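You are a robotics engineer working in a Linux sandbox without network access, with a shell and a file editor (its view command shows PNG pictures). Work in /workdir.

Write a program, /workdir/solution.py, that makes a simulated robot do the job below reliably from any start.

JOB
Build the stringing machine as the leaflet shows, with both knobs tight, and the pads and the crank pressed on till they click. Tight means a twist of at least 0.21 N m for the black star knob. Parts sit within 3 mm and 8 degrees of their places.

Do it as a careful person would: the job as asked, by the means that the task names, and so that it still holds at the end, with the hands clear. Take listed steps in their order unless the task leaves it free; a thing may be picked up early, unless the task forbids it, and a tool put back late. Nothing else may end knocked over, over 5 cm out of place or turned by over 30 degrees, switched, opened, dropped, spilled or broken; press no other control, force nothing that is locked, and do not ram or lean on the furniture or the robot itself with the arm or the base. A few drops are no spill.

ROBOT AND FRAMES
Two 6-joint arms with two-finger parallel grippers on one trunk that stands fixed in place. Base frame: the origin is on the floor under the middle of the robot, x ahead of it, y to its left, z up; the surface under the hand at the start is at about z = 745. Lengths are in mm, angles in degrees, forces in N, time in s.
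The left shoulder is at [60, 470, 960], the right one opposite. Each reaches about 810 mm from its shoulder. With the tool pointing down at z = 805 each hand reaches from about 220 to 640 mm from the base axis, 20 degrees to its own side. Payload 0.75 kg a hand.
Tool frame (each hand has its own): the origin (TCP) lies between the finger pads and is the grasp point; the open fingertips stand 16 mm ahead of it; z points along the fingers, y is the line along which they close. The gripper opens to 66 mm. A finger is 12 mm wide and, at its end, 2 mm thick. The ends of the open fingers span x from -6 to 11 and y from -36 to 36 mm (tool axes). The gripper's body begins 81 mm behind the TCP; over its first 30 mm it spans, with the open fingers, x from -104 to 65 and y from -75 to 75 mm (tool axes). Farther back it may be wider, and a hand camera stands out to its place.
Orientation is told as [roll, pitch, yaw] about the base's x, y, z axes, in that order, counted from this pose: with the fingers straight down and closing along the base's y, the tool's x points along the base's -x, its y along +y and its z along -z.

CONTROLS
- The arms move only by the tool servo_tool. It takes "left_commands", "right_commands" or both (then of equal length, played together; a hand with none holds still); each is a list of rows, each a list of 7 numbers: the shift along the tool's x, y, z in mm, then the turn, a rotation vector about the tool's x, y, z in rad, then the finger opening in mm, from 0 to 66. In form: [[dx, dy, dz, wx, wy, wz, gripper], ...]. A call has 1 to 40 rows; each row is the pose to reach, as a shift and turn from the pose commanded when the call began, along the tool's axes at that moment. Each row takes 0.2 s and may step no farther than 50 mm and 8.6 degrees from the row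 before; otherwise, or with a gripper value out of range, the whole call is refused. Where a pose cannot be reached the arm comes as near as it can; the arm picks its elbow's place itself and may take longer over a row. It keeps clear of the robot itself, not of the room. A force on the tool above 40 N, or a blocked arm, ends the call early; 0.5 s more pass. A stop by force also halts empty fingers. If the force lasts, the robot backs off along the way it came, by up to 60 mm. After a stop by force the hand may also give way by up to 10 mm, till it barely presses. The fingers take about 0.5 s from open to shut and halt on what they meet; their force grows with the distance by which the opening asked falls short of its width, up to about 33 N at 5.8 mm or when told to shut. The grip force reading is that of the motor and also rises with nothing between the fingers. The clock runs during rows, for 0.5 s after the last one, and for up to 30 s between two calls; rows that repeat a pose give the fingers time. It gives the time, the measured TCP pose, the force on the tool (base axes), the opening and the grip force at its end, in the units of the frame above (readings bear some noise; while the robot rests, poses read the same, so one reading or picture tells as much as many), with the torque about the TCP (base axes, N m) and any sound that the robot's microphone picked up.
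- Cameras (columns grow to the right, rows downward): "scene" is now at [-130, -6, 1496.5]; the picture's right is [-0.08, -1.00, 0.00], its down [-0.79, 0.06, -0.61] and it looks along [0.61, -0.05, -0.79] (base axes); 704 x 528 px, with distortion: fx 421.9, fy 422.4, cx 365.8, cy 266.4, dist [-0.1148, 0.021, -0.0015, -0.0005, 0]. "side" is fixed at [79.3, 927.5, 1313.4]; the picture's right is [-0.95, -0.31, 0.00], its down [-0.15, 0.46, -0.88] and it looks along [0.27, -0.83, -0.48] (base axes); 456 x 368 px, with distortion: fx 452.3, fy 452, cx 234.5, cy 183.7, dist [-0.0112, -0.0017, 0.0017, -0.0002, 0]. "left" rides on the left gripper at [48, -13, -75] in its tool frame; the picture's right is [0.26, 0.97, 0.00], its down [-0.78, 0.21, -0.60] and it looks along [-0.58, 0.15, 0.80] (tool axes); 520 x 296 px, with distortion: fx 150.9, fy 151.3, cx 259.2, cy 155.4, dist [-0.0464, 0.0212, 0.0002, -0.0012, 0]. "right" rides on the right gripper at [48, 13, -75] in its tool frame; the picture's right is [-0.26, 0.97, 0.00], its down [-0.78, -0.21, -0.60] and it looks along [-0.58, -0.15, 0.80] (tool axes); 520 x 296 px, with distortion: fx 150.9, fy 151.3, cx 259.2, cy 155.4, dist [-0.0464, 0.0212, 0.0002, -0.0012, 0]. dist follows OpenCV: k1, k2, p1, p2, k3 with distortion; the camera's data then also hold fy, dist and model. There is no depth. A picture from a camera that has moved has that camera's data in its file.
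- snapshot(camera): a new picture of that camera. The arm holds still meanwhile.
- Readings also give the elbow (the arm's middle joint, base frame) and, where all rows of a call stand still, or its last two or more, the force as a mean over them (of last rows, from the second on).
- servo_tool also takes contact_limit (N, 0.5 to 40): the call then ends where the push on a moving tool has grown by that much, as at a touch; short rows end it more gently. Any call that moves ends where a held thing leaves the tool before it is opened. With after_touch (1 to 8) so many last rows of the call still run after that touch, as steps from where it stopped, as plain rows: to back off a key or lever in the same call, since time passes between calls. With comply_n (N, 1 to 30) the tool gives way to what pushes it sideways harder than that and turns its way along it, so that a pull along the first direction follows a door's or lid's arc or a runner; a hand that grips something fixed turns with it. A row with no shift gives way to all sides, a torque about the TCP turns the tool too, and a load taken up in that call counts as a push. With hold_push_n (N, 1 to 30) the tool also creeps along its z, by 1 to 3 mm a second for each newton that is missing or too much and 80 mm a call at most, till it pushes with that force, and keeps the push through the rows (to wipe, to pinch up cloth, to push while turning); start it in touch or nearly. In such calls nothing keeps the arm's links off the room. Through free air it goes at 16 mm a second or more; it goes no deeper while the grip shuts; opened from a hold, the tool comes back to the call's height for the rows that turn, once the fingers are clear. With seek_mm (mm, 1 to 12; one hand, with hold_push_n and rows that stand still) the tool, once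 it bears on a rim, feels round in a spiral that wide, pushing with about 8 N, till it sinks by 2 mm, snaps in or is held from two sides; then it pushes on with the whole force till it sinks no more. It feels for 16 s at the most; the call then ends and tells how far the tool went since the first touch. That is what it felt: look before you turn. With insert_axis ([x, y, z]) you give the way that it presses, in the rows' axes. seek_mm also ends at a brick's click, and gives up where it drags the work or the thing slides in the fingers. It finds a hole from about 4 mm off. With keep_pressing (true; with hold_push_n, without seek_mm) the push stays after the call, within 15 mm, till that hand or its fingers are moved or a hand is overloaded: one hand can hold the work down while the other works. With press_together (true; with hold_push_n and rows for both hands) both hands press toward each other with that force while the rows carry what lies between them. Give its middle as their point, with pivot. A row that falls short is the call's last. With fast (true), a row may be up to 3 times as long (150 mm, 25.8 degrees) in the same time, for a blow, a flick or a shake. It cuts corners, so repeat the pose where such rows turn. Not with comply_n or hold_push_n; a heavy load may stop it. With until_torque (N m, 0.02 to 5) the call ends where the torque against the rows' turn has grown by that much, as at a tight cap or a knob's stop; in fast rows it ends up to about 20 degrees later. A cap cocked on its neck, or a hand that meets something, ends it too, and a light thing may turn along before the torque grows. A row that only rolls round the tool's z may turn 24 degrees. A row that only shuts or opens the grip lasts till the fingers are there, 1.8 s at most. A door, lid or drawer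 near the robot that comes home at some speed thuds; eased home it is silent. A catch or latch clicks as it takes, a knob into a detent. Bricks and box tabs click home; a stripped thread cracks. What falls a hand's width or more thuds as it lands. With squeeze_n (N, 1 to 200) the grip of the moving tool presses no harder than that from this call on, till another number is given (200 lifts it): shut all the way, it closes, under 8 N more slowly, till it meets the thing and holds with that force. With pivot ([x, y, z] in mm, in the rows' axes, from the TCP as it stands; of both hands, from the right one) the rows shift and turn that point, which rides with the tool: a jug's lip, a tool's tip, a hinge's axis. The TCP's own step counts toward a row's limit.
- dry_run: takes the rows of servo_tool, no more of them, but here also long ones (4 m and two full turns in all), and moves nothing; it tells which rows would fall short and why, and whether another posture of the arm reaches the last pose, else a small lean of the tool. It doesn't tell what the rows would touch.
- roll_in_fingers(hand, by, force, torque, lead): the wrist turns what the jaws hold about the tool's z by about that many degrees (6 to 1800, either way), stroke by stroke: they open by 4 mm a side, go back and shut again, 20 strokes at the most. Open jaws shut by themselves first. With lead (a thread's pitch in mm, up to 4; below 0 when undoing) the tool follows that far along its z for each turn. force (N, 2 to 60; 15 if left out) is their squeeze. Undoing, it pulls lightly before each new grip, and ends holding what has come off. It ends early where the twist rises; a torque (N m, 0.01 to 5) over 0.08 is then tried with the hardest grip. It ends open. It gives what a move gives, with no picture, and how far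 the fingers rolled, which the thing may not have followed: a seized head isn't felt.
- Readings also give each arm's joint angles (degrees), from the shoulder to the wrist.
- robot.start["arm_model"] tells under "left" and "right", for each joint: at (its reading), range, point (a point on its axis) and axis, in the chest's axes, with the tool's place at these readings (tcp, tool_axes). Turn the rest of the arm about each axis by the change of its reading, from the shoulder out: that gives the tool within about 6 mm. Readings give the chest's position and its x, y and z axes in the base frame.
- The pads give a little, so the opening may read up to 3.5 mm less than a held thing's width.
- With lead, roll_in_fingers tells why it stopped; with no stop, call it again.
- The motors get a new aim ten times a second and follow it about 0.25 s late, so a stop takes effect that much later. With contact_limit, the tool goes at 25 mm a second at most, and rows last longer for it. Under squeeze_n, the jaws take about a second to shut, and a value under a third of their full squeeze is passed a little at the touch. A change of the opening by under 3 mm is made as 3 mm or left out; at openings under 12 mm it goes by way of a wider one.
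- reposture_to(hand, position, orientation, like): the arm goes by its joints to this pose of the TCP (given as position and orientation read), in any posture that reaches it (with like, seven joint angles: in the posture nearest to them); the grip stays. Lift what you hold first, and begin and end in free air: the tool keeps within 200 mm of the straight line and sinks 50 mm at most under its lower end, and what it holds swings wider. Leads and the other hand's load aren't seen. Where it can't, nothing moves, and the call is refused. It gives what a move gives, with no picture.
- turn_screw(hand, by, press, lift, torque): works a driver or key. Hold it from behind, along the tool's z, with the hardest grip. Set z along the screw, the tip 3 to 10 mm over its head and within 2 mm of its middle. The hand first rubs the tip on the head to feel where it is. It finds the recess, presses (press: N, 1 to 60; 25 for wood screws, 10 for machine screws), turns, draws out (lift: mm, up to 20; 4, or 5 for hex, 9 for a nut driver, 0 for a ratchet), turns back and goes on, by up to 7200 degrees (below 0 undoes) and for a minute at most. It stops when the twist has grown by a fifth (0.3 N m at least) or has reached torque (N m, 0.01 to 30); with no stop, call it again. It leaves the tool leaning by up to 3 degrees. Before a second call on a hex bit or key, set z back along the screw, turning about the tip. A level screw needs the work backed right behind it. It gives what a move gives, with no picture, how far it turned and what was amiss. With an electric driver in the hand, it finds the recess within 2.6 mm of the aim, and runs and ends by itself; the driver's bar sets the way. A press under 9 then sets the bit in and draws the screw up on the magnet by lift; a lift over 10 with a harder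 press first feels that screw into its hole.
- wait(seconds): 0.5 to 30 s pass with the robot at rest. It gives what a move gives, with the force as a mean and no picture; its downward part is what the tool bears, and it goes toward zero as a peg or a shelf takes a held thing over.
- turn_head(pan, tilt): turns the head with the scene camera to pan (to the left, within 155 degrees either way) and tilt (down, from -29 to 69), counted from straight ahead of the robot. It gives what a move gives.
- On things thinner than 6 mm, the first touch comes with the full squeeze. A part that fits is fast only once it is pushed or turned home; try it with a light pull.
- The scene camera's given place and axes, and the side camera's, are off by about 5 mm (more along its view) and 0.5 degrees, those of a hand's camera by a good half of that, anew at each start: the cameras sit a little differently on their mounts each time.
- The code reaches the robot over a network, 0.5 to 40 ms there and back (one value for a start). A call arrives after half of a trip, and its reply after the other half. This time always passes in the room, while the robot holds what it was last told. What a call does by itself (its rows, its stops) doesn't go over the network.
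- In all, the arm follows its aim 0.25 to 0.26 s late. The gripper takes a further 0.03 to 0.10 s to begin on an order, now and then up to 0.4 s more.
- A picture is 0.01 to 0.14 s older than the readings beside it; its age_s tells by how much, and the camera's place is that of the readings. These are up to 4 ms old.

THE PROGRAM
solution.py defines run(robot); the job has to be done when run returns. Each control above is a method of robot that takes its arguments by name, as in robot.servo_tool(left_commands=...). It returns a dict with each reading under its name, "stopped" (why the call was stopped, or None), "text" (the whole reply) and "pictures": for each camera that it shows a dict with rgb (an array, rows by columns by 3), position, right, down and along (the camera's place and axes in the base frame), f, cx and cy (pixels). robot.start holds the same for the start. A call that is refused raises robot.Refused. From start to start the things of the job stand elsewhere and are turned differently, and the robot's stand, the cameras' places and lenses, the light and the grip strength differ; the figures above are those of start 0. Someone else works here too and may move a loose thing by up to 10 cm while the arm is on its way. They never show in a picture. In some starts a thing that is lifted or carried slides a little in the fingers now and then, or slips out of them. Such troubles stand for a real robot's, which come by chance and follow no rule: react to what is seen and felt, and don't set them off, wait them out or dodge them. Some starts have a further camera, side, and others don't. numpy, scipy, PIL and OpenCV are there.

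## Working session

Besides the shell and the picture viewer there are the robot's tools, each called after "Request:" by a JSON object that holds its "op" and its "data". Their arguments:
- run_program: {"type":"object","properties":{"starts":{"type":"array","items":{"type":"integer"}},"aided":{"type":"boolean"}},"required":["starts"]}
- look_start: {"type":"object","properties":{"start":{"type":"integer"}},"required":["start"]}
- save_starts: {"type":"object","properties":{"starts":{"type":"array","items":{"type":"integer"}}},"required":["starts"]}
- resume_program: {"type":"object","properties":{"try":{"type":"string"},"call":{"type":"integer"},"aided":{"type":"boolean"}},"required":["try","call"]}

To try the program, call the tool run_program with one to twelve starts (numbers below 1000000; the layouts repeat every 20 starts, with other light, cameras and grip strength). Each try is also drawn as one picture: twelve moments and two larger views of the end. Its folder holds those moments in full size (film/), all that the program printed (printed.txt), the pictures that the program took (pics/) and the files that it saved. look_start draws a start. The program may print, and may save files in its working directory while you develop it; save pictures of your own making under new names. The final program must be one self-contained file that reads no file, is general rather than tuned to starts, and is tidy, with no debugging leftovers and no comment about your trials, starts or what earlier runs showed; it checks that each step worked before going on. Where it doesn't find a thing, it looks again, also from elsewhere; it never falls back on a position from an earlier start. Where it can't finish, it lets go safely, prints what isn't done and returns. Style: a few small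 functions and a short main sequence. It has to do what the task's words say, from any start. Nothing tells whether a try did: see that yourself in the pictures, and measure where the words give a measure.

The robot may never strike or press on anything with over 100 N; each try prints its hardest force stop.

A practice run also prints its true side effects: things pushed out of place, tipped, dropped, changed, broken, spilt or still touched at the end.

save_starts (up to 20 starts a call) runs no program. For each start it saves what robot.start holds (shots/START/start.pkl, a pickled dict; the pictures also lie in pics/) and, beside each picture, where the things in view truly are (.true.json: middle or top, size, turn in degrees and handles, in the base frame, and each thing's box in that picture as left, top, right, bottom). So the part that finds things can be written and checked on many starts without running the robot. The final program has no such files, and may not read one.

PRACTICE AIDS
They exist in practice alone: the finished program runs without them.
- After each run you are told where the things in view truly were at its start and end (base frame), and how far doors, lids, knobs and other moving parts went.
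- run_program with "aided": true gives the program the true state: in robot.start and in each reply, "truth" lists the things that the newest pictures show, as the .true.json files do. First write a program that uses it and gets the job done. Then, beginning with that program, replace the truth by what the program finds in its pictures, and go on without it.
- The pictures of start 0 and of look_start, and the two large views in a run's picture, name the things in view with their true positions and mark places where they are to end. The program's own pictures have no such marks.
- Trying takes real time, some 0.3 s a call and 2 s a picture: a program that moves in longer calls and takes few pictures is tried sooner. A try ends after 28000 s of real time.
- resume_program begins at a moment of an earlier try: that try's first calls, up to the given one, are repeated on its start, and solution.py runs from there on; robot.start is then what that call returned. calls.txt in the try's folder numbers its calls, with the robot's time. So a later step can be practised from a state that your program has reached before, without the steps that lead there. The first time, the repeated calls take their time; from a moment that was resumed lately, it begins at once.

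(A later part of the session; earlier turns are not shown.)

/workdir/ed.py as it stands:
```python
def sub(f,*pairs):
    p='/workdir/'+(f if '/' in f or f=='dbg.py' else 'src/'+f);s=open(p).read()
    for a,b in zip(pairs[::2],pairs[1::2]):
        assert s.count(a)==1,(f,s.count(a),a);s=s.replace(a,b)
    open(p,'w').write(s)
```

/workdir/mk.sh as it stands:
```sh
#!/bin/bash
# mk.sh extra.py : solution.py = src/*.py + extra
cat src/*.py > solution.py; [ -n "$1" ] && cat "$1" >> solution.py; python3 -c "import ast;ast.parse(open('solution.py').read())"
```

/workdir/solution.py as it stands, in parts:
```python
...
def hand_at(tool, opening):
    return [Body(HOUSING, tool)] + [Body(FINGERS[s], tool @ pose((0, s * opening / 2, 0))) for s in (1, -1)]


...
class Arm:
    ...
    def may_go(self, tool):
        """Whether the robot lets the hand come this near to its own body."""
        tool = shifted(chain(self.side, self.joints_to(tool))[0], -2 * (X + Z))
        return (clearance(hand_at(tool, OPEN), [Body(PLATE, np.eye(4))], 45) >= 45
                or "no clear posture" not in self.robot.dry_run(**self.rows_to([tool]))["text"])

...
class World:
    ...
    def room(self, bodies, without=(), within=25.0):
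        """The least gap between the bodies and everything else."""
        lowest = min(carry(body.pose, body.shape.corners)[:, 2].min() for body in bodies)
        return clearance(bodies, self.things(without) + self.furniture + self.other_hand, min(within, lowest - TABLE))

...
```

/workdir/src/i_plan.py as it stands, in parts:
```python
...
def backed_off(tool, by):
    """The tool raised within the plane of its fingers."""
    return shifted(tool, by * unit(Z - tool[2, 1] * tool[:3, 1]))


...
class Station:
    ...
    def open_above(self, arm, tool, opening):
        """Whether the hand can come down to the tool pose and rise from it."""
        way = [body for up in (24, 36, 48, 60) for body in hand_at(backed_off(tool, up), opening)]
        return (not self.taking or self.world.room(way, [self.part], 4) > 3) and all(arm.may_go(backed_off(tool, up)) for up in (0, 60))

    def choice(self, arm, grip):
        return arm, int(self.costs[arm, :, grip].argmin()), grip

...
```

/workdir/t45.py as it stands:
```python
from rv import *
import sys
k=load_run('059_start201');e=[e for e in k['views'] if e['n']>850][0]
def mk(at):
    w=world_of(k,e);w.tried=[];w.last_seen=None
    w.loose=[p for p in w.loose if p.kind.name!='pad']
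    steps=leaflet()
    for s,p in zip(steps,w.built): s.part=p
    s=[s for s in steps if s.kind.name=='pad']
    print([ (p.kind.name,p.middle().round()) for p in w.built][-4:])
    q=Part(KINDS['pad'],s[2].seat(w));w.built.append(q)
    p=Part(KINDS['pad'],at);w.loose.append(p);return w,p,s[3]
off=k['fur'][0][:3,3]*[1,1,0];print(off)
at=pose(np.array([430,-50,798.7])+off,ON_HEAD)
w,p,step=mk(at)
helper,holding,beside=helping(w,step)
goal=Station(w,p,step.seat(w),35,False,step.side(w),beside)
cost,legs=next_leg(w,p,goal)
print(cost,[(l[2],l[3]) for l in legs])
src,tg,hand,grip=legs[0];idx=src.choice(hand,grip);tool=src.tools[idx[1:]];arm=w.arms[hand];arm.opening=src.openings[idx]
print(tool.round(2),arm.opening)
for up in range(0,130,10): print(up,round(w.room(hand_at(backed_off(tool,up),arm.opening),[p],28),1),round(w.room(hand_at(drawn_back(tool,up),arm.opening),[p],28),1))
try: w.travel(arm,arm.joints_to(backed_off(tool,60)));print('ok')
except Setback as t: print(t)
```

Request:
{"op": "resume_program", "data": {"try": "058_start201", "call": 1175, "aided": true}}

```text
start 201: the program ran to its end; ended at 3555 s after 137 calls; force stops 0; side effects: none; picture: runs/061_start201/film.png
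truly, at the start (base frame, mm): white bearing ring middle [271.0, 392.0, 758.0], turned -53.0 degrees; turntable bar middle [339.0, 0.0, 786.0], turned 106.0 degrees; yellow lock pin middle [313.0, 297.0, 775.0], turned 96.0 degrees; black tower middle [435.0, 438.0, 773.0], turned 83.0 degrees; support fork middle [638.0, 312.0, 763.0], turned -84.0 degrees; black tower middle [421.0, -476.0, 776.0], turned -59.0 degrees; support fork middle [597.0, -343.0, 765.0], turned -100.0 degrees; toothed wheel middle [320.0, -325.0, 759.0], turned 44.0 degrees; green string drum middle [435.0, -320.0, 771.0], turned 89.0 degrees; black star knob middle [464.0, 329.0, 765.0], turned 161.0 degrees; red side pad middle [370.0, 296.0, 764.0], turned -42.0 degrees; red side pad middle [309.0, 215.0, 755.0], turned 140.0 degrees; black star knob middle [451.0, -393.0, 765.0], turned 89.0 degrees; red side pad middle [278.0, -507.0, 754.0], turned -39.0 degrees; red side pad middle [311.0, -422.0, 764.0], turned -17.0 degrees; winding crank middle [370.0, -424.0, 774.0], turned -91.0 degrees
truly, at the end (base frame, mm): white bearing ring middle [487.0, 25.0, 785.0], turned 63.0 degrees; turntable bar middle [487.0, 25.0, 832.0], turned 89.0 degrees; yellow lock pin middle [486.0, -35.0, 804.0], turned -77.0 degrees; black tower middle [490.0, 175.0, 827.0], turned 179.0 degrees; support fork middle [490.0, 166.0, 861.0], turned -91.0 degrees; black tower middle [482.0, -125.0, 827.0], turned 178.0 degrees; support fork middle [483.0, -116.0, 861.0], turned 89.0 degrees; toothed wheel middle [320.0, -325.0, 759.0], turned 44.0 degrees; green string drum middle [435.0, -320.0, 771.0], turned 89.0 degrees; black star knob middle [491.0, 175.0, 871.0], turned 122.0 degrees; red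 side pad middle [559.0, 132.0, 870.0], turned -23.0 degrees; red side pad middle [553.0, -85.0, 870.0], turned -54.0 degrees; black star knob middle [483.0, -125.0, 871.0], turned -56.0 degrees; red side pad middle [419.0, 135.0, 870.0], turned -92.0 degrees; red side pad middle [413.0, -81.0, 870.0], turned -101.0 degrees; winding crank middle [370.0, -424.0, 774.0], turned -91.0 degrees
1180 trying again: no pad could be taken
1312 not done: wheel, drum, crank
calls 1312 robot 3555 s real 224 s MB 339
```

```bash
cd /workdir; grep -v "every row" runs/061_start201/trace.txt | cut -c1-190
```

```text
1175/0 ===== pad
1180/3154 gauge fork -0.4 [-0.3 -0.4  0.   0.   0.   0.1] m 0.62 T[ 0.3 -2.3  0.3] y-91 t0
1180/3154 PRINT trying again: no pad could be taken
1187/3183 check_base moved 0.0 [13, 39]
1196/3220 found 4 views [] missing ['pad']
1213/3264 found 8 views [('pad', 435, -58, 789, 0.79)] missing []
1217/3276 gauge fork 0.8 [-0.3 -0.2  0.  -0.  -0.  -0. ] m 0.67 T[-0.5 -1.9  0.3] y-91 t0
1226/3316 inspect pad 0.64 True [433.8 -56.8 788.7] [ 0.  0. -1.] T[ 0.9 -0.9  0.3] y-83 t180
1241/3356 take pad left True merit 0.82 lean 49 open 36 gap 16.8 [434.1 -56.8 788.7]
1250/3385 put moved [ 0.1 -0.1  0. ]/0 T[ 0.5 -3.  -1.1] y-56 t91 bar -1.4 [454.5 288.4 762.9] [-0.9 -0.5  0. ]
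1259/3414 inspect pad 0.57 True [448.7 283.1 762.9] [-0.9 -0.5 -0. ] T[-1.  -1.8  0.1] y-60 t90
1267/3444   bear right 18.0 F[-1.8 -2.4 24.2]
1274/3464 take pad left True merit 0.69 lean 40 open 36 gap 17.1 [448.  283.  762.9]
1281/3483   feel moved [ 0.3  0.3 -0.1]/0 T[-0.6 -1.4  1.3] y-92 t1 bar -1.5 lean 49 set [-0.1  0.9] end [ 1.5 -1.2] lv 13 -1.5
1288/3495   peck moved [ 0.2  0.3 -0.1]/0 T[-1.3 -0.6  1.9] y-92 t1 bar -1.6 lean 49 set [0.3 0.3] end [ 0.1 -1.2] lv 11 -2.7
1294/3505   peck moved [ 0.3  0.3 -0.1]/0 T[-1.  -1.6  2.1] y-92 t1 bar -1.5 lean 49 set [0.5 0.1] end [-0.5 -1.9] lv 11 -5.5
1295/3506  lower True [-0.1 -1.8  1.9 -0.2  0.  -0.2] F[-6.6  2.7  7.3]
1299/3513    > heard: snap
1299/3513   bear left 3 F[ 2.6  0.  17. ]
1300/3514  press None F[-0.9 -1.7  4.3]
1310/3543 gauge pad 0.6 [ 0.5 -0.6  0.   0.   0.  -0.1] m 0.65 T[-0.2 -2.   1.1] y-92 t0
1312/3555 PRINT not done: wheel, drum, crank
```

```bash
cd /workdir && python - <<'E'
from ed import sub
sub('src/i_plan.py','''        way = [body for up in (24, 36, 48, 60) for body in hand_at(backed_off(tool, up), opening)]
        return (not self.taking or self.world.room(way, [self.part], 4) > 3) and all(arm.may_go(backed_off(tool, up)) for up in (0, 60))
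''','''        way = [body for up in (24, 36, 48, 60) for body in hand_at(backed_off(tool, up), opening)]
        if self.taking and self.world.room(way, [self.part], 4) <= 3:
            return False
        return all(arm.may_go(backed_off(tool, up)) for up in (0, 60))
''')
E
./mk.sh && python -c "
import ast;ast.parse(open('solution.py').read())" && cp solution.py sol_062.py && rm -rf src_bak10 && cp -r src src_bak10 && diff sol_058.py solution.py; awk 'length>135' solution.py | wc -l; grep -n "#" solution.py | grep -v "# -----"; python t45.py | tail -1
```

```text
1448c1448
<         barred = best[1] is not None and not all(world.arms[index[0]].may_go(backed_off(tool, up)) for up in (0, 60))
---
>         barred = best[1] is not None and not self.open_above(world.arms[index[0]], tool, best[1])
1451a1452,1458
>     def open_above(self, arm, tool, opening):
>         """Whether the hand can come down to the tool pose and rise from it."""
>         way = [body for up in (24, 36, 48, 60) for body in hand_at(backed_off(tool, up), opening)]
>         if self.taking and self.world.room(way, [self.part], 4) <= 3:
>             return False
>         return all(arm.may_go(backed_off(tool, up)) for up in (0, 60))
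> 
1737a1745
>     world.tried.append(part.pose @ grip)
1747a1756
>         world.tried.pop()
1753d1761
<     world.tried.append(tool)
1838c1846,1847
<     help_out puts the other hand in its place by the goal. Gives the arm and the pose that the part is to have.
---
>     One that lies on the machine comes first. help_out puts the other hand in its place by the goal.
>     Gives the arm and the pose that the part is to have.
1840c1849,1850
<     parts = sorted((part for part in world.loose if part.kind is kind), key=lambda part: -side * part.middle()[1])
---
>     parts = sorted((part for part in world.loose if part.kind is kind),
>                    key=lambda part: (part.middle()[2] < TABLE + DECK + 6, -side * part.middle()[1]))
1924,1925c1934,1935
<     A part that sinks but a little is first set down well aside, to feel the height of the tip.
<     Gives the tool pose that has the part in its place.
---
>     A part that sinks but a little is first set down well aside, to feel the height of the tip. One that is held
>     at a slant is hard to see in the fingers, so it has few tries. Gives the tool pose that has the part in its place.
1927a1938
>     rings = 1 if abs(arm.in_hand[2, 2]) < 0.8 and not arm.load else 4
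1929c1940
<                for ring in range(4) for turn in (0, 120, 240, 360)]
---
>                for ring in range(rings) for turn in (0, 120, 240, 360)]
2008a2020,2027
> def look_beside(world, step, views):
>     """Counts a pad as a loose one again if the views show it on its fork beside the pin."""
>     starts = [step.parent(world).pose @ flat(*step.at[:3, 3] * [share, share, 1]) for share in (0.82, 0.7, 0.58)]
>     part = max((refit(world, Part(step.kind, start), views) for start in starts), key=lambda part: part.merit)
>     if part.merit > 0.42 and has_room(world, part):
>         world.loose.append(part)
> 
> 
2027a2047,2048
>             if step.kind.name == "pad":
>                 look_beside(world, step, views)
4
1625:TIGHT = 0.62  # N m as read, of which up to 0.2 are the joints' friction
1906:DRIFT = -0.7 * Y  # how the left hand strays as it comes down and bears; the right one strays the other way
1907:LOADED_DRIFT = 0.6 * X - 0.4 * Y  # how much more either hand strays with the bar in it
ok
```

Request:
{"op": "run_program", "data": {"starts": [209,210,212,213,214,215,217,219,241,227,236,224]}}

```text
start 209: the program ran to its end; ended at 1695 s after 515 calls; force stops 0; side effects: none; picture: runs/062_start209/film.png
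truly, at the start (base frame, mm): white bearing ring middle [460.0, 416.0, 760.0], turned 72.0 degrees; turntable bar middle [345.0, 8.0, 786.0], turned -96.0 degrees; yellow lock pin middle [414.0, 268.0, 755.0], turned 7.0 degrees; black tower middle [297.0, 464.0, 776.0], turned 99.0 degrees; support fork middle [613.0, 380.0, 765.0], turned 51.0 degrees; black tower middle [461.0, -403.0, 776.0], turned 15.0 degrees; support fork middle [569.0, -302.0, 765.0], turned -178.0 degrees; toothed wheel middle [369.0, -296.0, 759.0], turned -176.0 degrees; green string drum middle [436.0, -274.0, 771.0], turned 90.0 degrees; black star knob middle [295.0, 403.0, 765.0], turned 168.0 degrees; red side pad middle [380.0, 362.0, 764.0], turned -152.0 degrees; red side pad middle [457.0, 344.0, 764.0], turned 139.0 degrees; black star knob middle [441.0, -345.0, 765.0], turned 90.0 degrees; red side pad middle [287.0, -315.0, 764.0], turned -37.0 degrees; red side pad middle [347.0, -466.0, 755.0], turned 92.0 degrees; winding crank middle [374.0, -379.0, 774.0], turned -90.0 degrees
truly, at the end (base frame, mm): white bearing ring middle [486.0, 75.0, 785.0], turned 43.0 degrees; turntable bar middle [486.0, 75.0, 832.0], turned -90.0 degrees; yellow lock pin middle [438.0, 425.0, 764.0], turned -34.0 degrees; black tower middle [298.0, 464.0, 776.0], turned 99.0 degrees; support fork middle [613.0, 380.0, 765.0], turned 51.0 degrees; black tower middle [461.0, -403.0, 776.0], turned 15.0 degrees; support fork middle [569.0, -302.0, 765.0], turned -178.0 degrees; toothed wheel middle [369.0, -296.0, 759.0], turned -176.0 degrees; green string drum middle [436.0, -274.0, 771.0], turned 90.0 degrees; black star knob middle [296.0, 403.0, 765.0], turned 168.0 degrees; red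 side pad middle [380.0, 362.0, 764.0], turned -152.0 degrees; red side pad middle [457.0, 344.0, 764.0], turned 139.0 degrees; black star knob middle [441.0, -345.0, 765.0], turned 90.0 degrees; red side pad middle [287.0, -315.0, 764.0], turned -37.0 degrees; red side pad middle [347.0, -466.0, 755.0], turned 92.0 degrees; winding crank middle [374.0, -379.0, 774.0], turned -90.0 degrees
trying again: the fingers closed to 0 mm on the pin
trying again: the pin is no longer where it was
trying again: the pin is no longer where it was
trying again: the pin is no longer where it was
trying again: the pin is no longer where it was
trying again: the pin is no longer where it was
trying again: the pin is no longer where it was
trying again: the pin is no longer where it was
trying again: the pin is no longer where it was
trying again: the pin is no longer where it was
trying again: the pin is no longer where it was
trying again: the pin is no longer where it was
trying again: the pin is no longer where it was
trying again: the pin is no longer where it was
not done: pin, tower, tower, fork, fork, knob, knob, pad, pad, pad, pad, wheel, drum, crank

start 210: the program ran to its end; ended at 2116 s after 564 calls; force stops 0; side effects: none; picture: runs/062_start210/film.png
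truly, at the start (base frame, mm): white bearing ring middle [349.0, 379.0, 759.0], turned 9.0 degrees; turntable bar middle [256.0, -141.0, 786.0], turned -83.0 degrees; yellow lock pin middle [241.0, 287.0, 775.0], turned 155.0 degrees; black tower middle [417.0, 366.0, 776.0], turned -172.0 degrees; support fork middle [574.0, 233.0, 764.0], turned 95.0 degrees; black tower middle [400.0, -518.0, 776.0], turned 92.0 degrees; support fork middle [558.0, -487.0, 765.0], turned -100.0 degrees; toothed wheel middle [290.0, -384.0, 759.0], turned 92.0 degrees; green string drum middle [385.0, -380.0, 771.0], turned 92.0 degrees; black star knob middle [257.0, 340.0, 765.0], turned 179.0 degrees; red side pad middle [301.0, 152.0, 754.0], turned 2.0 degrees; red side pad middle [313.0, 293.0, 764.0], turned 111.0 degrees; black star knob middle [393.0, -451.0, 765.0], turned 92.0 degrees; red side pad middle [236.0, -385.0, 764.0], turned 34.0 degrees; red side pad middle [257.0, -544.0, 764.0], turned -135.0 degrees; winding crank middle [336.0, -495.0, 764.0], turned 84.0 degrees
truly, at the end (base frame, mm): white bearing ring middle [436.0, -25.0, 785.0], turned 152.0 degrees; turntable bar middle [435.0, -24.0, 832.0], turned -89.0 degrees; yellow lock pin middle [435.0, -84.0, 804.0], turned -58.0 degrees; black tower middle [434.0, 125.0, 827.0], turned -90.0 degrees; support fork middle [659.0, 186.0, 756.0], turned 100.0 degrees; black tower middle [437.0, -174.0, 827.0], turned 1.0 degrees; support fork middle [558.0, -487.0, 765.0], turned -100.0 degrees; toothed wheel middle [290.0, -384.0, 759.0], turned 92.0 degrees; green string drum middle [385.0, -380.0, 771.0], turned 92.0 degrees; black star knob middle [257.0, 340.0, 765.0], turned 179.0 degrees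; red side pad middle [301.0, 152.0, 754.0], turned 2.0 degrees; red side pad middle [313.0, 293.0, 764.0], turned 111.0 degrees; black star knob middle [393.0, -451.0, 765.0], turned 92.0 degrees; red side pad middle [236.0, -385.0, 764.0], turned 34.0 degrees; red side pad middle [257.0, -544.0, 764.0], turned -135.0 degrees; winding crank middle [336.0, -495.0, 764.0], turned 84.0 degrees
trying again: the fork is no longer where it was
trying again: no fork could be taken
trying again: no fork could be taken
trying again: no fork could be taken
trying again: no fork could be taken
trying again: no fork could be taken
trying again: no fork could be taken
trying again: no fork could be taken
trying again: no fork could be taken
trying again: no fork could be taken
trying again: no fork could be taken
trying again: no fork could be taken
trying again: no fork could be taken
trying again: no fork could be taken
not done: fork, fork, knob, knob, pad, pad, pad, pad, wheel, drum, crank

start 212: the program ran to its end; ended at 2769 s after 978 calls; force stops 0; side effects: none; picture: runs/062_start212/film.png
truly, at the start (base frame, mm): white bearing ring middle [402.0, 203.0, 760.0], turned -149.0 degrees; turntable bar middle [314.0, -144.0, 786.0], turned -85.0 degrees; yellow lock pin middle [487.0, 234.0, 775.0], turned 81.0 degrees; black tower middle [398.0, 395.0, 772.0], turned -83.0 degrees; support fork middle [648.0, 294.0, 761.0], turned 61.0 degrees; black tower middle [446.0, -513.0, 776.0], turned 90.0 degrees; support fork middle [598.0, -522.0, 765.0], turned -25.0 degrees; toothed wheel middle [341.0, -374.0, 759.0], turned 90.0 degrees; green string drum middle [436.0, -374.0, 771.0], turned 90.0 degrees; black star knob middle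 [288.0, 192.0, 765.0], turned -78.0 degrees; red side pad middle [325.0, 252.0, 764.0], turned 121.0 degrees; red side pad middle [300.0, 344.0, 764.0], turned -127.0 degrees; black star knob middle [466.0, -447.0, 765.0], turned 60.0 degrees; red side pad middle [302.0, -566.0, 755.0], turned -140.0 degrees; red side pad middle [390.0, -323.0, 755.0], turned -82.0 degrees; winding crank middle [328.0, -468.0, 764.0], turned 35.0 degrees
truly, at the end (base frame, mm): white bearing ring middle [487.0, -24.0, 785.0], turned -8.0 degrees; turntable bar middle [487.0, -24.0, 832.0], turned 90.0 degrees; yellow lock pin middle [486.0, -85.0, 804.0], turned 0.0 degrees; black tower middle [487.0, 126.0, 827.0], turned -90.0 degrees; support fork middle [487.0, 117.0, 861.0], turned -90.0 degrees; black tower middle [488.0, -174.0, 827.0], turned 0.0 degrees; support fork middle [487.0, -165.0, 861.0], turned 90.0 degrees; toothed wheel middle [486.0, -262.0, 829.0], turned 101.0 degrees; green string drum middle [486.0, -261.0, 851.0], turned 109.0 degrees; black star knob middle [486.0, 126.0, 871.0], turned 63.0 degrees; red side pad middle [417.0, 83.0, 870.0], turned -128.0 degrees; red side pad middle [557.0, 84.0, 870.0], turned 20.0 degrees; black star knob middle [487.0, -174.0, 871.0], turned 65.0 degrees; red side pad middle [418.0, -131.0, 870.0], turned 5.0 degrees; red side pad middle [558.0, -132.0, 870.0], turned 51.0 degrees; winding crank middle [486.0, -286.0, 889.0], turned -89.0 degrees
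the stringing machine is built

start 213: the program ran to its end; ended at 2551 s after 947 calls; force stops 0; side effects: none; picture: runs/062_start213/film.png
truly, at the start (base frame, mm): white bearing ring middle [302.0, 381.0, 759.0], turned 6.0 degrees; turntable bar middle [239.0, -32.0, 786.0], turned 100.0 degrees; yellow lock pin middle [378.0, 340.0, 775.0], turned -11.0 degrees; black tower middle [207.0, 206.0, 772.0], turned 173.0 degrees; support fork middle [558.0, 262.0, 765.0], turned 110.0 degrees; black tower middle [394.0, -451.0, 776.0], turned 56.0 degrees; support fork middle [560.0, -502.0, 765.0], turned -99.0 degrees; toothed wheel middle [279.0, -381.0, 759.0], turned -54.0 degrees; green string drum middle [386.0, -374.0, 771.0], turned 90.0 degrees; black star knob middle [421.0, 286.0, 765.0], turned 64.0 degrees; red side pad middle [260.0, 255.0, 764.0], turned -45.0 degrees; red side pad middle [340.0, 315.0, 764.0], turned 10.0 degrees; black star knob middle [473.0, -387.0, 765.0], turned 161.0 degrees; red side pad middle [230.0, -561.0, 755.0], turned 148.0 degrees; red side pad middle [430.0, -313.0, 758.0], turned -90.0 degrees; winding crank middle [324.0, -479.0, 774.0], turned -90.0 degrees
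truly, at the end (base frame, mm): white bearing ring middle [436.0, -25.0, 785.0], turned -126.0 degrees; turntable bar middle [437.0, -24.0, 832.0], turned 90.0 degrees; yellow lock pin middle [437.0, -85.0, 804.0], turned 2.0 degrees; black tower middle [437.0, 125.0, 827.0], turned -90.0 degrees; support fork middle [437.0, 116.0, 861.0], turned -90.0 degrees; black tower middle [436.0, -174.0, 827.0], turned 0.0 degrees; support fork middle [436.0, -165.0, 861.0], turned 90.0 degrees; toothed wheel middle [435.0, -262.0, 829.0], turned -41.0 degrees; green string drum middle [436.0, -262.0, 851.0], turned 102.0 degrees; black star knob middle [437.0, 126.0, 871.0], turned -176.0 degrees; red side pad middle [367.0, 83.0, 870.0], turned 168.0 degrees; red side pad middle [507.0, 84.0, 870.0], turned 149.0 degrees; black star knob middle [436.0, -174.0, 871.0], turned -175.0 degrees; red side pad middle [366.0, -131.0, 870.0], turned 28.0 degrees; red side pad middle [506.0, -132.0, 870.0], turned -166.0 degrees; winding crank middle [436.0, -286.0, 889.0], turned -90.0 degrees
the stringing machine is built

start 214: the program ran to its end; ended at 5531 s after 2080 calls; force stops 2, the hardest at 40 N; side effects: none; picture: runs/062_start214/film.png
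truly, at the start (base frame, mm): white bearing ring middle [469.0, 192.0, 760.0], turned 158.0 degrees; turntable bar middle [338.0, -109.0, 786.0], turned 100.0 degrees; yellow lock pin middle [396.0, 316.0, 775.0], turned -127.0 degrees; black tower middle [292.0, 325.0, 776.0], turned 90.0 degrees; support fork middle [626.0, 330.0, 764.0], turned -66.0 degrees; black tower middle [460.0, -561.0, 776.0], turned 33.0 degrees; support fork middle [601.0, -483.0, 765.0], turned -85.0 degrees; toothed wheel middle [333.0, -422.0, 759.0], turned 91.0 degrees; green string drum middle [428.0, -419.0, 771.0], turned 91.0 degrees; black star knob middle [465.0, 313.0, 765.0], turned -138.0 degrees; red side pad middle [407.0, 251.0, 764.0], turned -141.0 degrees; red side pad middle [302.0, 186.0, 764.0], turned 128.0 degrees; black star knob middle [449.0, -504.0, 765.0], turned -174.0 degrees; red side pad middle [394.0, -616.0, 755.0], turned -16.0 degrees; red side pad middle [279.0, -575.0, 764.0], turned 119.0 degrees; winding crank middle [337.0, -503.0, 764.0], turned -106.0 degrees
truly, at the end (base frame, mm): white bearing ring middle [487.0, -75.0, 785.0], turned -36.0 degrees; turntable bar middle [487.0, -74.0, 832.0], turned 90.0 degrees; yellow lock pin middle [487.0, -135.0, 804.0], turned -29.0 degrees; black tower middle [489.0, 76.0, 827.0], turned 179.0 degrees; support fork middle [489.0, 67.0, 861.0], turned -90.0 degrees; black tower middle [486.0, -224.0, 827.0], turned 90.0 degrees; support fork middle [486.0, -216.0, 861.0], turned 89.0 degrees; toothed wheel middle [486.0, -311.0, 829.0], turned 104.0 degrees; green string drum middle [487.0, -311.0, 851.0], turned 92.0 degrees; black star knob middle [488.0, 76.0, 871.0], turned -177.0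 degrees; red side pad middle [559.0, 33.0, 870.0], turned -15.0 degrees; red side pad middle [419.0, 33.0, 870.0], turned -173.0 degrees; black star knob middle [486.0, -224.0, 871.0], turned -175.0 degrees; red side pad middle [417.0, -182.0, 870.0], turned -26.0 degrees; red side pad middle [557.0, -183.0, 870.0], turned 75.0 degrees; winding crank middle [486.0, -336.0, 889.0], turned -90.0 degrees
trying again: the ring doesn't go down
trying again: the right arm was stopped on its way
trying again: the pad doesn't go on
trying again: the pad doesn't go on
trying again: the pad doesn't go on
trying again: the pad doesn't go on
trying again: the pad doesn't go on
trying again: the pad doesn't go on
trying again: the pad doesn't go on
trying again: the pad doesn't go on
trying again: the pad doesn't go on
the stringing machine is built

start 215: the program ran to its end; ended at 3999 s after 1511 calls; force stops 0; side effects: none; picture: runs/062_start215/film.png
truly, at the start (base frame, mm): white bearing ring middle [479.0, 376.0, 760.0], turned 138.0 degrees; turntable bar middle [330.0, 30.0, 786.0], turned -92.0 degrees; yellow lock pin middle [382.0, 450.0, 775.0], turned -72.0 degrees; black tower middle [447.0, 488.0, 776.0], turned 46.0 degrees; support fork middle [652.0, 408.0, 764.0], turned 91.0 degrees; black tower middle [469.0, -302.0, 776.0], turned -84.0 degrees; support fork middle [611.0, -250.0, 765.0], turned 66.0 degrees; toothed wheel middle [365.0, -236.0, 759.0], turned 90.0 degrees; green string drum middle [460.0, -236.0, 771.0], turned 90.0 degrees; black star knob middle [327.0, 452.0, 765.0], turned 154.0 degrees; red side pad middle [400.0, 400.0, 764.0], turned 0.0 degrees; red side pad middle [275.0, 520.0, 754.0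], turned 94.0 degrees; black star knob middle [536.0, -373.0, 765.0], turned 14.0 degrees; red side pad middle [285.0, -370.0, 754.0], turned 84.0 degrees; red side pad middle [288.0, -268.0, 754.0], turned -86.0 degrees; winding crank middle [416.0, -373.0, 764.0], turned 70.0 degrees
truly, at the end (base frame, mm): white bearing ring middle [487.0, 125.0, 785.0], turned 103.0 degrees; turntable bar middle [487.0, 125.0, 832.0], turned -90.0 degrees; yellow lock pin middle [486.0, 66.0, 804.0], turned 177.0 degrees; black tower middle [486.0, 276.0, 827.0], turned 0.0 degrees; support fork middle [487.0, 267.0, 861.0], turned -90.0 degrees; black tower middle [487.0, -25.0, 827.0], turned -179.0 degrees; support fork middle [487.0, -17.0, 861.0], turned 90.0 degrees; toothed wheel middle [487.0, -111.0, 829.0], turned -30.0 degrees; green string drum middle [486.0, -111.0, 851.0], turned -23.0 degrees; black star knob middle [486.0, 275.0, 871.0], turned 124.0 degrees; red side pad middle [417.0, 234.0, 870.0], turned -59.0 degrees; red side pad middle [557.0, 234.0, 870.0], turned 89.0 degrees; black star knob middle [487.0, -25.0, 871.0], turned 60.0 degrees; red side pad middle [417.0, 17.0, 870.0], turned 1.0 degrees; red side pad middle [557.0, 17.0, 870.0], turned 90.0 degrees; winding crank middle [486.0, -136.0, 889.0], turned -90.0 degrees
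trying again: the pad doesn't go on
trying again: the pad doesn't go on
trying again: the pad doesn't go on
trying again: the pad doesn't go on
the stringing machine is built

start 217: the program ran to its end; ended at 3023 s after 1085 calls; force stops 0; side effects: none; picture: runs/062_start217/film.png
truly, at the start (base frame, mm): white bearing ring middle [474.0, 244.0, 760.0], turned 74.0 degrees; turntable bar middle [327.0, -81.0, 786.0], turned -83.0 degrees; yellow lock pin middle [403.0, 275.0, 775.0], turned 178.0 degrees; black tower middle [418.0, 447.0, 772.0], turned 73.0 degrees; support fork middle [646.0, 380.0, 761.0], turned -119.0 degrees; black tower middle [453.0, -487.0, 776.0], turned 87.0 degrees; support fork middle [611.0, -453.0, 765.0], turned 65.0 degrees; toothed wheel middle [341.0, -347.0, 759.0], turned 12.0 degrees; green string drum middle [445.0, -342.0, 771.0], turned 83.0 degrees; black star knob middle [299.0, 284.0, 765.0], turned -173.0 degrees; red side pad middle [324.0, 434.0, 755.0], turned 23.0 degrees; red side pad middle [272.0, 434.0, 754.0], turned -139.0 degrees; black star knob middle [470.0, -416.0, 765.0], turned 14.0 degrees; red side pad middle [353.0, -525.0, 754.0], turned -175.0 degrees; red side pad middle [261.0, -340.0, 754.0], turned 89.0 degrees; winding crank middle [371.0, -439.0, 774.0], turned -97.0 degrees
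truly, at the end (base frame, mm): white bearing ring middle [486.0, 25.0, 785.0], turned 21.0 degrees; turntable bar middle [486.0, 25.0, 832.0], turned -90.0 degrees; yellow lock pin middle [487.0, -35.0, 804.0], turned -15.0 degrees; black tower middle [486.0, 175.0, 827.0], turned 90.0 degrees; support fork middle [486.0, 166.0, 861.0], turned -90.0 degrees; black tower middle [486.0, -125.0, 827.0], turned 0.0 degrees; support fork middle [486.0, -116.0, 861.0], turned 90.0 degrees; toothed wheel middle [486.0, -212.0, 829.0], turned 20.0 degrees; green string drum middle [486.0, -212.0, 851.0], turned 96.0 degrees; black star knob middle [487.0, 175.0, 871.0], turned -179.0 degrees; red side pad middle [556.0, 133.0, 870.0], turned 53.0 degrees; red side pad middle [416.0, 133.0, 870.0], turned -15.0 degrees; black star knob middle [486.0, -125.0, 871.0], turned 63.0 degrees; red side pad middle [416.0, -82.0, 870.0], turned -32.0 degrees; red side pad middle [556.0, -83.0, 870.0], turned 17.0 degrees; winding crank middle [486.0, -237.0, 889.0], turned -90.0 degrees
trying again: the tower is no longer where it was
the stringing machine is built

start 219: the program ran to its end; ended at 2651 s after 1007 calls; force stops 0; side effects: none; picture: runs/062_start219/film.png
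truly, at the start (base frame, mm): white bearing ring middle [378.0, 214.0, 760.0], turned 141.0 degrees; turntable bar middle [247.0, -133.0, 786.0], turned -92.0 degrees; yellow lock pin middle [257.0, 353.0, 775.0], turned 169.0 degrees; black tower middle [409.0, 352.0, 776.0], turned 93.0 degrees; support fork middle [532.0, 358.0, 765.0], turned 39.0 degrees; black tower middle [477.0, -496.0, 776.0], turned 99.0 degrees; support fork middle [552.0, -385.0, 765.0], turned 69.0 degrees; toothed wheel middle [291.0, -374.0, 759.0], turned 90.0 degrees; green string drum middle [386.0, -374.0, 771.0], turned 90.0 degrees; black star knob middle [266.0, 185.0, 765.0], turned 135.0 degrees; red side pad middle [219.0, 308.0, 754.0], turned 89.0 degrees; red side pad middle [308.0, 246.0, 764.0], turned 45.0 degrees; black star knob middle [398.0, -526.0, 765.0], turned -119.0 degrees; red side pad middle [295.0, -566.0, 755.0], turned 75.0 degrees; red side pad middle [259.0, -429.0, 764.0], turned -108.0 degrees; winding crank middle [361.0, -463.0, 764.0], turned -62.0 degrees
truly, at the end (base frame, mm): white bearing ring middle [436.0, -24.0, 785.0], turned -84.0 degrees; turntable bar middle [436.0, -24.0, 832.0], turned -91.0 degrees; yellow lock pin middle [437.0, -85.0, 804.0], turned -59.0 degrees; black tower middle [438.0, 125.0, 827.0], turned 90.0 degrees; support fork middle [437.0, 116.0, 861.0], turned -91.0 degrees; black tower middle [435.0, -174.0, 827.0], turned 90.0 degrees; support fork middle [435.0, -166.0, 861.0], turned 90.0 degrees; toothed wheel middle [436.0, -262.0, 829.0], turned 103.0 degrees; green string drum middle [436.0, -262.0, 851.0], turned 107.0 degrees; black star knob middle [438.0, 126.0, 871.0], turned -116.0 degrees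; red side pad middle [507.0, 82.0, 870.0], turned -159.0 degrees; red side pad middle [367.0, 84.0, 870.0], turned -93.0 degrees; black star knob middle [435.0, -174.0, 871.0], turned -176.0 degrees; red side pad middle [365.0, -133.0, 870.0], turned 67.0 degrees; red side pad middle [505.0, -132.0, 870.0], turned 148.0 degrees; winding crank middle [436.0, -286.0, 889.0], turned -90.0 degrees
the stringing machine is built

start 241: the program ran to its end; ended at 2822 s after 1022 calls; force stops 0; side effects: none; picture: runs/062_start241/film.png
truly, at the start (base frame, mm): white bearing ring middle [271.0, 392.0, 758.0], turned -53.0 degrees; turntable bar middle [339.0, 0.0, 786.0], turned 106.0 degrees; yellow lock pin middle [313.0, 297.0, 775.0], turned 96.0 degrees; black tower middle [435.0, 438.0, 773.0], turned 83.0 degrees; support fork middle [638.0, 312.0, 763.0], turned -84.0 degrees; black tower middle [421.0, -476.0, 776.0], turned -59.0 degrees; support fork middle [597.0, -343.0, 765.0], turned -100.0 degrees; toothed wheel middle [320.0, -325.0, 759.0], turned 44.0 degrees; green string drum middle [435.0, -320.0, 771.0], turned 89.0 degrees; black star knob middle [464.0, 329.0, 765.0], turned 161.0 degrees; red side pad middle [370.0, 296.0, 764.0], turned -42.0 degrees; red side pad middle [309.0, 215.0, 755.0], turned 140.0 degrees; black star knob middle [451.0, -393.0, 765.0], turned 89.0 degrees; red side pad middle [278.0, -507.0, 754.0], turned -39.0 degrees; red side pad middle [311.0, -422.0, 764.0], turned -17.0 degrees; winding crank middle [370.0, -424.0, 774.0], turned -91.0 degrees
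truly, at the end (base frame, mm): white bearing ring middle [487.0, 25.0, 785.0], turned 64.0 degrees; turntable bar middle [487.0, 25.0, 832.0], turned 90.0 degrees; yellow lock pin middle [487.0, -35.0, 804.0], turned -75.0 degrees; black tower middle [486.0, 175.0, 827.0], turned -180.0 degrees; support fork middle [487.0, 166.0, 861.0], turned -90.0 degrees; black tower middle [487.0, -125.0, 827.0], turned -180.0 degrees; support fork middle [487.0, -116.0, 861.0], turned 90.0 degrees; toothed wheel middle [485.0, -212.0, 829.0], turned 37.0 degrees; green string drum middle [485.0, -212.0, 851.0], turned 89.0 degrees; black star knob middle [486.0, 175.0, 871.0], turned 122.0 degrees; red side pad middle [557.0, 133.0, 870.0], turned -135.0 degrees; red side pad middle [417.0, 133.0, 870.0], turned 27.0 degrees; black star knob middle [487.0, -125.0, 871.0], turned -59.0 degrees; red side pad middle [417.0, -84.0, 870.0], turned -134.0 degrees; red side pad middle [557.0, -82.0, 870.0], turned 112.0 degrees; winding crank middle [486.0, -237.0, 889.0], turned -89.0 degrees
trying again: the crank is no longer where it was
the stringing machine is built

start 227: the program ran to its end; ended at 2890 s after 1209 calls; force stops 0; side effects: none; picture: runs/062_start227/film.png
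truly, at the start (base frame, mm): white bearing ring middle [439.0, 310.0, 760.0], turned 90.0 degrees; turntable bar middle [330.0, -8.0, 786.0], turned 95.0 degrees; yellow lock pin middle [410.0, 391.0, 775.0], turned -59.0 degrees; black tower middle [404.0, 490.0, 773.0], turned -44.0 degrees; support fork middle [565.0, 354.0, 765.0], turned -87.0 degrees; black tower middle [325.0, -393.0, 776.0], turned 176.0 degrees; support fork middle [588.0, -346.0, 765.0], turned 105.0 degrees; toothed wheel middle [337.0, -264.0, 759.0], turned 91.0 degrees; green string drum middle [432.0, -263.0, 771.0], turned 91.0 degrees; black star knob middle [286.0, 388.0, 765.0], turned 131.0 degrees; red side pad middle [377.0, 351.0, 764.0], turned 18.0 degrees; red side pad middle [346.0, 421.0, 764.0], turned 87.0 degrees; black star knob middle [458.0, -426.0, 765.0], turned -153.0 degrees; red side pad middle [253.0, -330.0, 754.0], turned -98.0 degrees; red side pad middle [249.0, -307.0, 754.0], turned 94.0 degrees; winding crank middle [392.0, -342.0, 764.0], turned -162.0 degrees
truly, at the end (base frame, mm): white bearing ring middle [486.0, 75.0, 785.0], turned -81.0 degrees; turntable bar middle [487.0, 76.0, 832.0], turned 90.0 degrees; yellow lock pin middle [486.0, 15.0, 804.0], turned 59.0 degrees; black tower middle [487.0, 226.0, 827.0], turned -91.0 degrees; support fork middle [487.0, 217.0, 861.0], turned -90.0 degrees; black tower middle [487.0, -75.0, 827.0], turned 90.0 degrees; support fork middle [487.0, -65.0, 861.0], turned 90.0 degrees; toothed wheel middle [485.0, -162.0, 829.0], turned 79.0 degrees; green string drum middle [485.0, -162.0, 851.0], turned 99.0 degrees; black star knob middle [487.0, 226.0, 871.0], turned 120.0 degrees; red side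 pad middle [417.0, 184.0, 870.0], turned 87.0 degrees; red side pad middle [557.0, 184.0, 870.0], turned 159.0 degrees; black star knob middle [486.0, -74.0, 871.0], turned -174.0 degrees; red side pad middle [416.0, -32.0, 870.0], turned 147.0 degrees; red side pad middle [556.0, -32.0, 870.0], turned -41.0 degrees; winding crank middle [486.0, -186.0, 889.0], turned -90.0 degrees
trying again: the pad is no longer where it was
the stringing machine is built

start 236: the program ran to its end; ended at 3099 s after 1161 calls; force stops 3, the hardest at 40 N; side effects: none; picture: runs/062_start236/film.png
truly, at the start (base frame, mm): white bearing ring middle [358.0, 191.0, 760.0], turned 46.0 degrees; turntable bar middle [246.0, -67.0, 786.0], turned -94.0 degrees; yellow lock pin middle [238.0, 234.0, 775.0], turned -86.0 degrees; black tower middle [247.0, 289.0, 776.0], turned 20.0 degrees; support fork middle [524.0, 262.0, 765.0], turned 118.0 degrees; black tower middle [417.0, -509.0, 776.0], turned 88.0 degrees; support fork middle [557.0, -522.0, 765.0], turned -50.0 degrees; toothed wheel middle [316.0, -367.0, 759.0], turned 88.0 degrees; green string drum middle [411.0, -370.0, 771.0], turned 88.0 degrees; black star knob middle [367.0, 265.0, 765.0], turned -112.0 degrees; red side pad middle [472.0, 404.0, 755.0], turned -111.0 degrees; red side pad middle [335.0, 334.0, 764.0], turned -75.0 degrees; black star knob middle [414.0, -441.0, 765.0], turned 88.0 degrees; red side pad middle [354.0, -311.0, 754.0], turned 178.0 degrees; red side pad middle [261.0, -564.0, 754.0], turned -7.0 degrees; winding crank middle [331.0, -485.0, 764.0], turned 84.0 degrees
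truly, at the end (base frame, mm): white bearing ring middle [437.0, -24.0, 785.0], turned -115.0 degrees; turntable bar middle [437.0, -24.0, 832.0], turned 90.0 degrees; yellow lock pin middle [437.0, -85.0, 804.0], turned 105.0 degrees; black tower middle [438.0, 126.0, 827.0], turned 89.0 degrees; support fork middle [438.0, 117.0, 861.0], turned -90.0 degrees; black tower middle [436.0, -174.0, 827.0], turned -1.0 degrees; support fork middle [436.0, -165.0, 861.0], turned 89.0 degrees; toothed wheel middle [436.0, -261.0, 829.0], turned 102.0 degrees; green string drum middle [436.0, -261.0, 851.0], turned 103.0 degrees; black star knob middle [438.0, 126.0, 871.0], turned -174.0 degrees; red side pad middle [508.0, 83.0, 870.0], turned -124.0 degrees; red side pad middle [368.0, 84.0, 870.0], turned 40.0 degrees; black star knob middle [436.0, -174.0, 871.0], turned -57.0 degrees; red side pad middle [507.0, -133.0, 870.0], turned 177.0 degrees; red side pad middle [367.0, -132.0, 870.0], turned 119.0 degrees; winding crank middle [436.0, -286.0, 889.0], turned -89.0 degrees
trying again: the pad doesn't go on
the stringing machine is built

start 224: the program ran to its end; ended at 3062 s after 1100 calls; force stops 0; side effects: none; picture: runs/062_start224/film.png
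truly, at the start (base frame, mm): white bearing ring middle [370.0, 141.0, 757.0], turned -6.0 degrees; turntable bar middle [442.0, -166.0, 786.0], turned 75.0 degrees; yellow lock pin middle [500.0, 289.0, 775.0], turned 88.0 degrees; black tower middle [569.0, 318.0, 776.0], turned 107.0 degrees; support fork middle [656.0, 195.0, 765.0], turned 178.0 degrees; black tower middle [523.0, -568.0, 776.0], turned 86.0 degrees; support fork middle [683.0, -527.0, 765.0], turned -120.0 degrees; toothed wheel middle [427.0, -423.0, 759.0], turned 86.0 degrees; green string drum middle [522.0, -428.0, 771.0], turned 86.0 degrees; black star knob middle [458.0, 220.0, 765.0], turned 0.0 degrees; red side pad middle [383.0, 302.0, 764.0], turned 16.0 degrees; red side pad middle [415.0, 220.0, 764.0], turned 57.0 degrees; black star knob middle [484.0, -507.0, 765.0], turned 27.0 degrees; red side pad middle [387.0, -513.0, 764.0], turned -89.0 degrees; red side pad middle [391.0, -473.0, 764.0], turned -14.0 degrees; winding crank middle [440.0, -590.0, 762.0], turned 101.0 degrees
truly, at the end (base frame, mm): white bearing ring middle [587.0, -75.0, 785.0], turned -65.0 degrees; turntable bar middle [586.0, -75.0, 832.0], turned 90.0 degrees; yellow lock pin middle [586.0, -135.0, 804.0], turned 105.0 degrees; black tower middle [586.0, 74.0, 827.0], turned -180.0 degrees; support fork middle [587.0, 65.0, 861.0], turned -90.0 degrees; black tower middle [586.0, -226.0, 827.0], turned 90.0 degrees; support fork middle [586.0, -217.0, 861.0], turned 90.0 degrees; toothed wheel middle [586.0, -311.0, 829.0], turned 100.0 degrees; green string drum middle [586.0, -312.0, 851.0], turned 103.0 degrees; black star knob middle [586.0, 75.0, 871.0], turned -59.0 degrees; red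 side pad middle [657.0, 32.0, 870.0], turned 110.0 degrees; red side pad middle [517.0, 32.0, 870.0], turned 149.0 degrees; black star knob middle [586.0, -225.0, 871.0], turned 65.0 degrees; red side pad middle [516.0, -183.0, 870.0], turned -3.0 degrees; red side pad middle [656.0, -184.0, 870.0], turned -128.0 degrees; winding crank middle [586.0, -336.0, 889.0], turned -90.0 degrees
trying again: the fingers closed to 0 mm on the knob
the stringing machine is built
```

```bash
cd /workdir; for s in 209 210; do ls runs/062_start$s/pics/*.png | sed 's/.*\///;s/.png//' | sort -n | tr '\n' ' '; echo; done
```

```text
000_left 000_right 000_scene 000_side 005_scene 008_left 011_left 014_left 016_left 019_left 022_left 026_left 029_left 031_left 034_left 038_right 041_right 044_right 047_right 049_right 052_right 055_right 057_right 060_right 062_right 066_left 070_left 072_left 075_left 078_left 082_right 084_right 087_right 089_right 093_left 101_left 110_left 113_left 116_left 123_left 135_left 138_left 140_left 142_left 145_left 147_left 149_left 157_left 166_left 173_left 175_left 178_left 181_left 190_left 196_right 200_left 202_left 205_left 207_left 209_left 211_left 214_left 216_left 218_left 220_left 226_right 231_left 233_left 235_left 237_left 239_left 241_left 244_left 246_left 248_left 251_left 257_right 261_left 263_left 265_left 267_left 270_left 272_left 274_left 276_left 278_left 282_left 287_right 292_left 294_left 296_left 298_left 300_left 302_left 304_left 306_left 309_left 312_left 317_right 322_left 324_left 326_left 328_left 330_left 332_left 334_left 336_left 339_left 341_left 346_right 351_left 353_left 355_left 357_left 359_left 361_left 363_left 365_left 367_left 371_left 376_right 380_left 382_left 384_left 386_left 389_left 391_left 393_left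 395_left 397_left 399_left 405_right 409_left 411_left 413_left 415_left 417_left 419_left 421_left 423_left 426_left 428_left 433_right 437_left 439_left 441_left 443_left 446_left 448_left 450_left 452_left 454_left 457_left 462_right 467_left 469_left 471_left 473_left 475_left 477_left 479_left 481_left 483_left 486_left 492_right 496_left 498_left 500_left 502_left 504_left 506_left 508_left 510_left 512_left 516_left 521_right 525_left 527_left 529_left 531_left 533_left 535_left 537_left 540_left 542_left 544_left 549_right 553_left 555_left 557_left 559_left 561_left 563_left 566_left 568_left 570_left 
000_left 000_right 000_scene 000_side 005_scene 008_left 011_left 014_left 017_left 020_left 022_left 025_left 028_left 030_left 033_left 038_right 041_right 044_right 047_right 049_right 052_right 056_right 059_right 061_right 064_right 068_left 070_left 073_left 077_right 079_right 082_right 086_left 089_left 091_left 094_left 103_left 117_right 121_right 141_right 149_right 161_right 163_right 165_right 168_right 176_left 190_left 202_right 204_right 213_left 221_left 234_left 236_left 243_right 251_right 266_right 268_right 273_left 276_left 278_left 289_left 291_left 293_left 296_left 301_left 305_right 309_left 311_left 313_left 315_left 317_left 319_left 321_left 325_left 329_right 332_left 335_left 337_left 341_right 343_right 345_right 351_left 355_right 359_left 361_left 363_left 367_right 369_right 371_right 377_left 381_right 384_left 387_left 389_left 393_right 395_right 397_right 403_left 407_right 410_left 412_left 414_left 419_right 421_right 423_right 428_left 433_right 436_left 438_left 440_left 444_right 446_right 449_right 454_left 458_right 461_left 463_left 466_left 470_right 472_right 474_right 479_left 483_right 487_left 489_left 491_left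 495_right 497_right 499_right 504_left 509_right 512_left 514_left 516_left 520_right 522_right 524_right 530_left 534_right 537_left 539_left 541_left 545_right 548_right 550_right 555_left 559_right 562_left 564_left 566_left 571_right 573_right 575_right 580_left 584_right 587_left 589_left 591_left 596_right 598_right 600_right 605_left 609_right 612_left 614_left 616_left 621_right 623_right 625_right 
```

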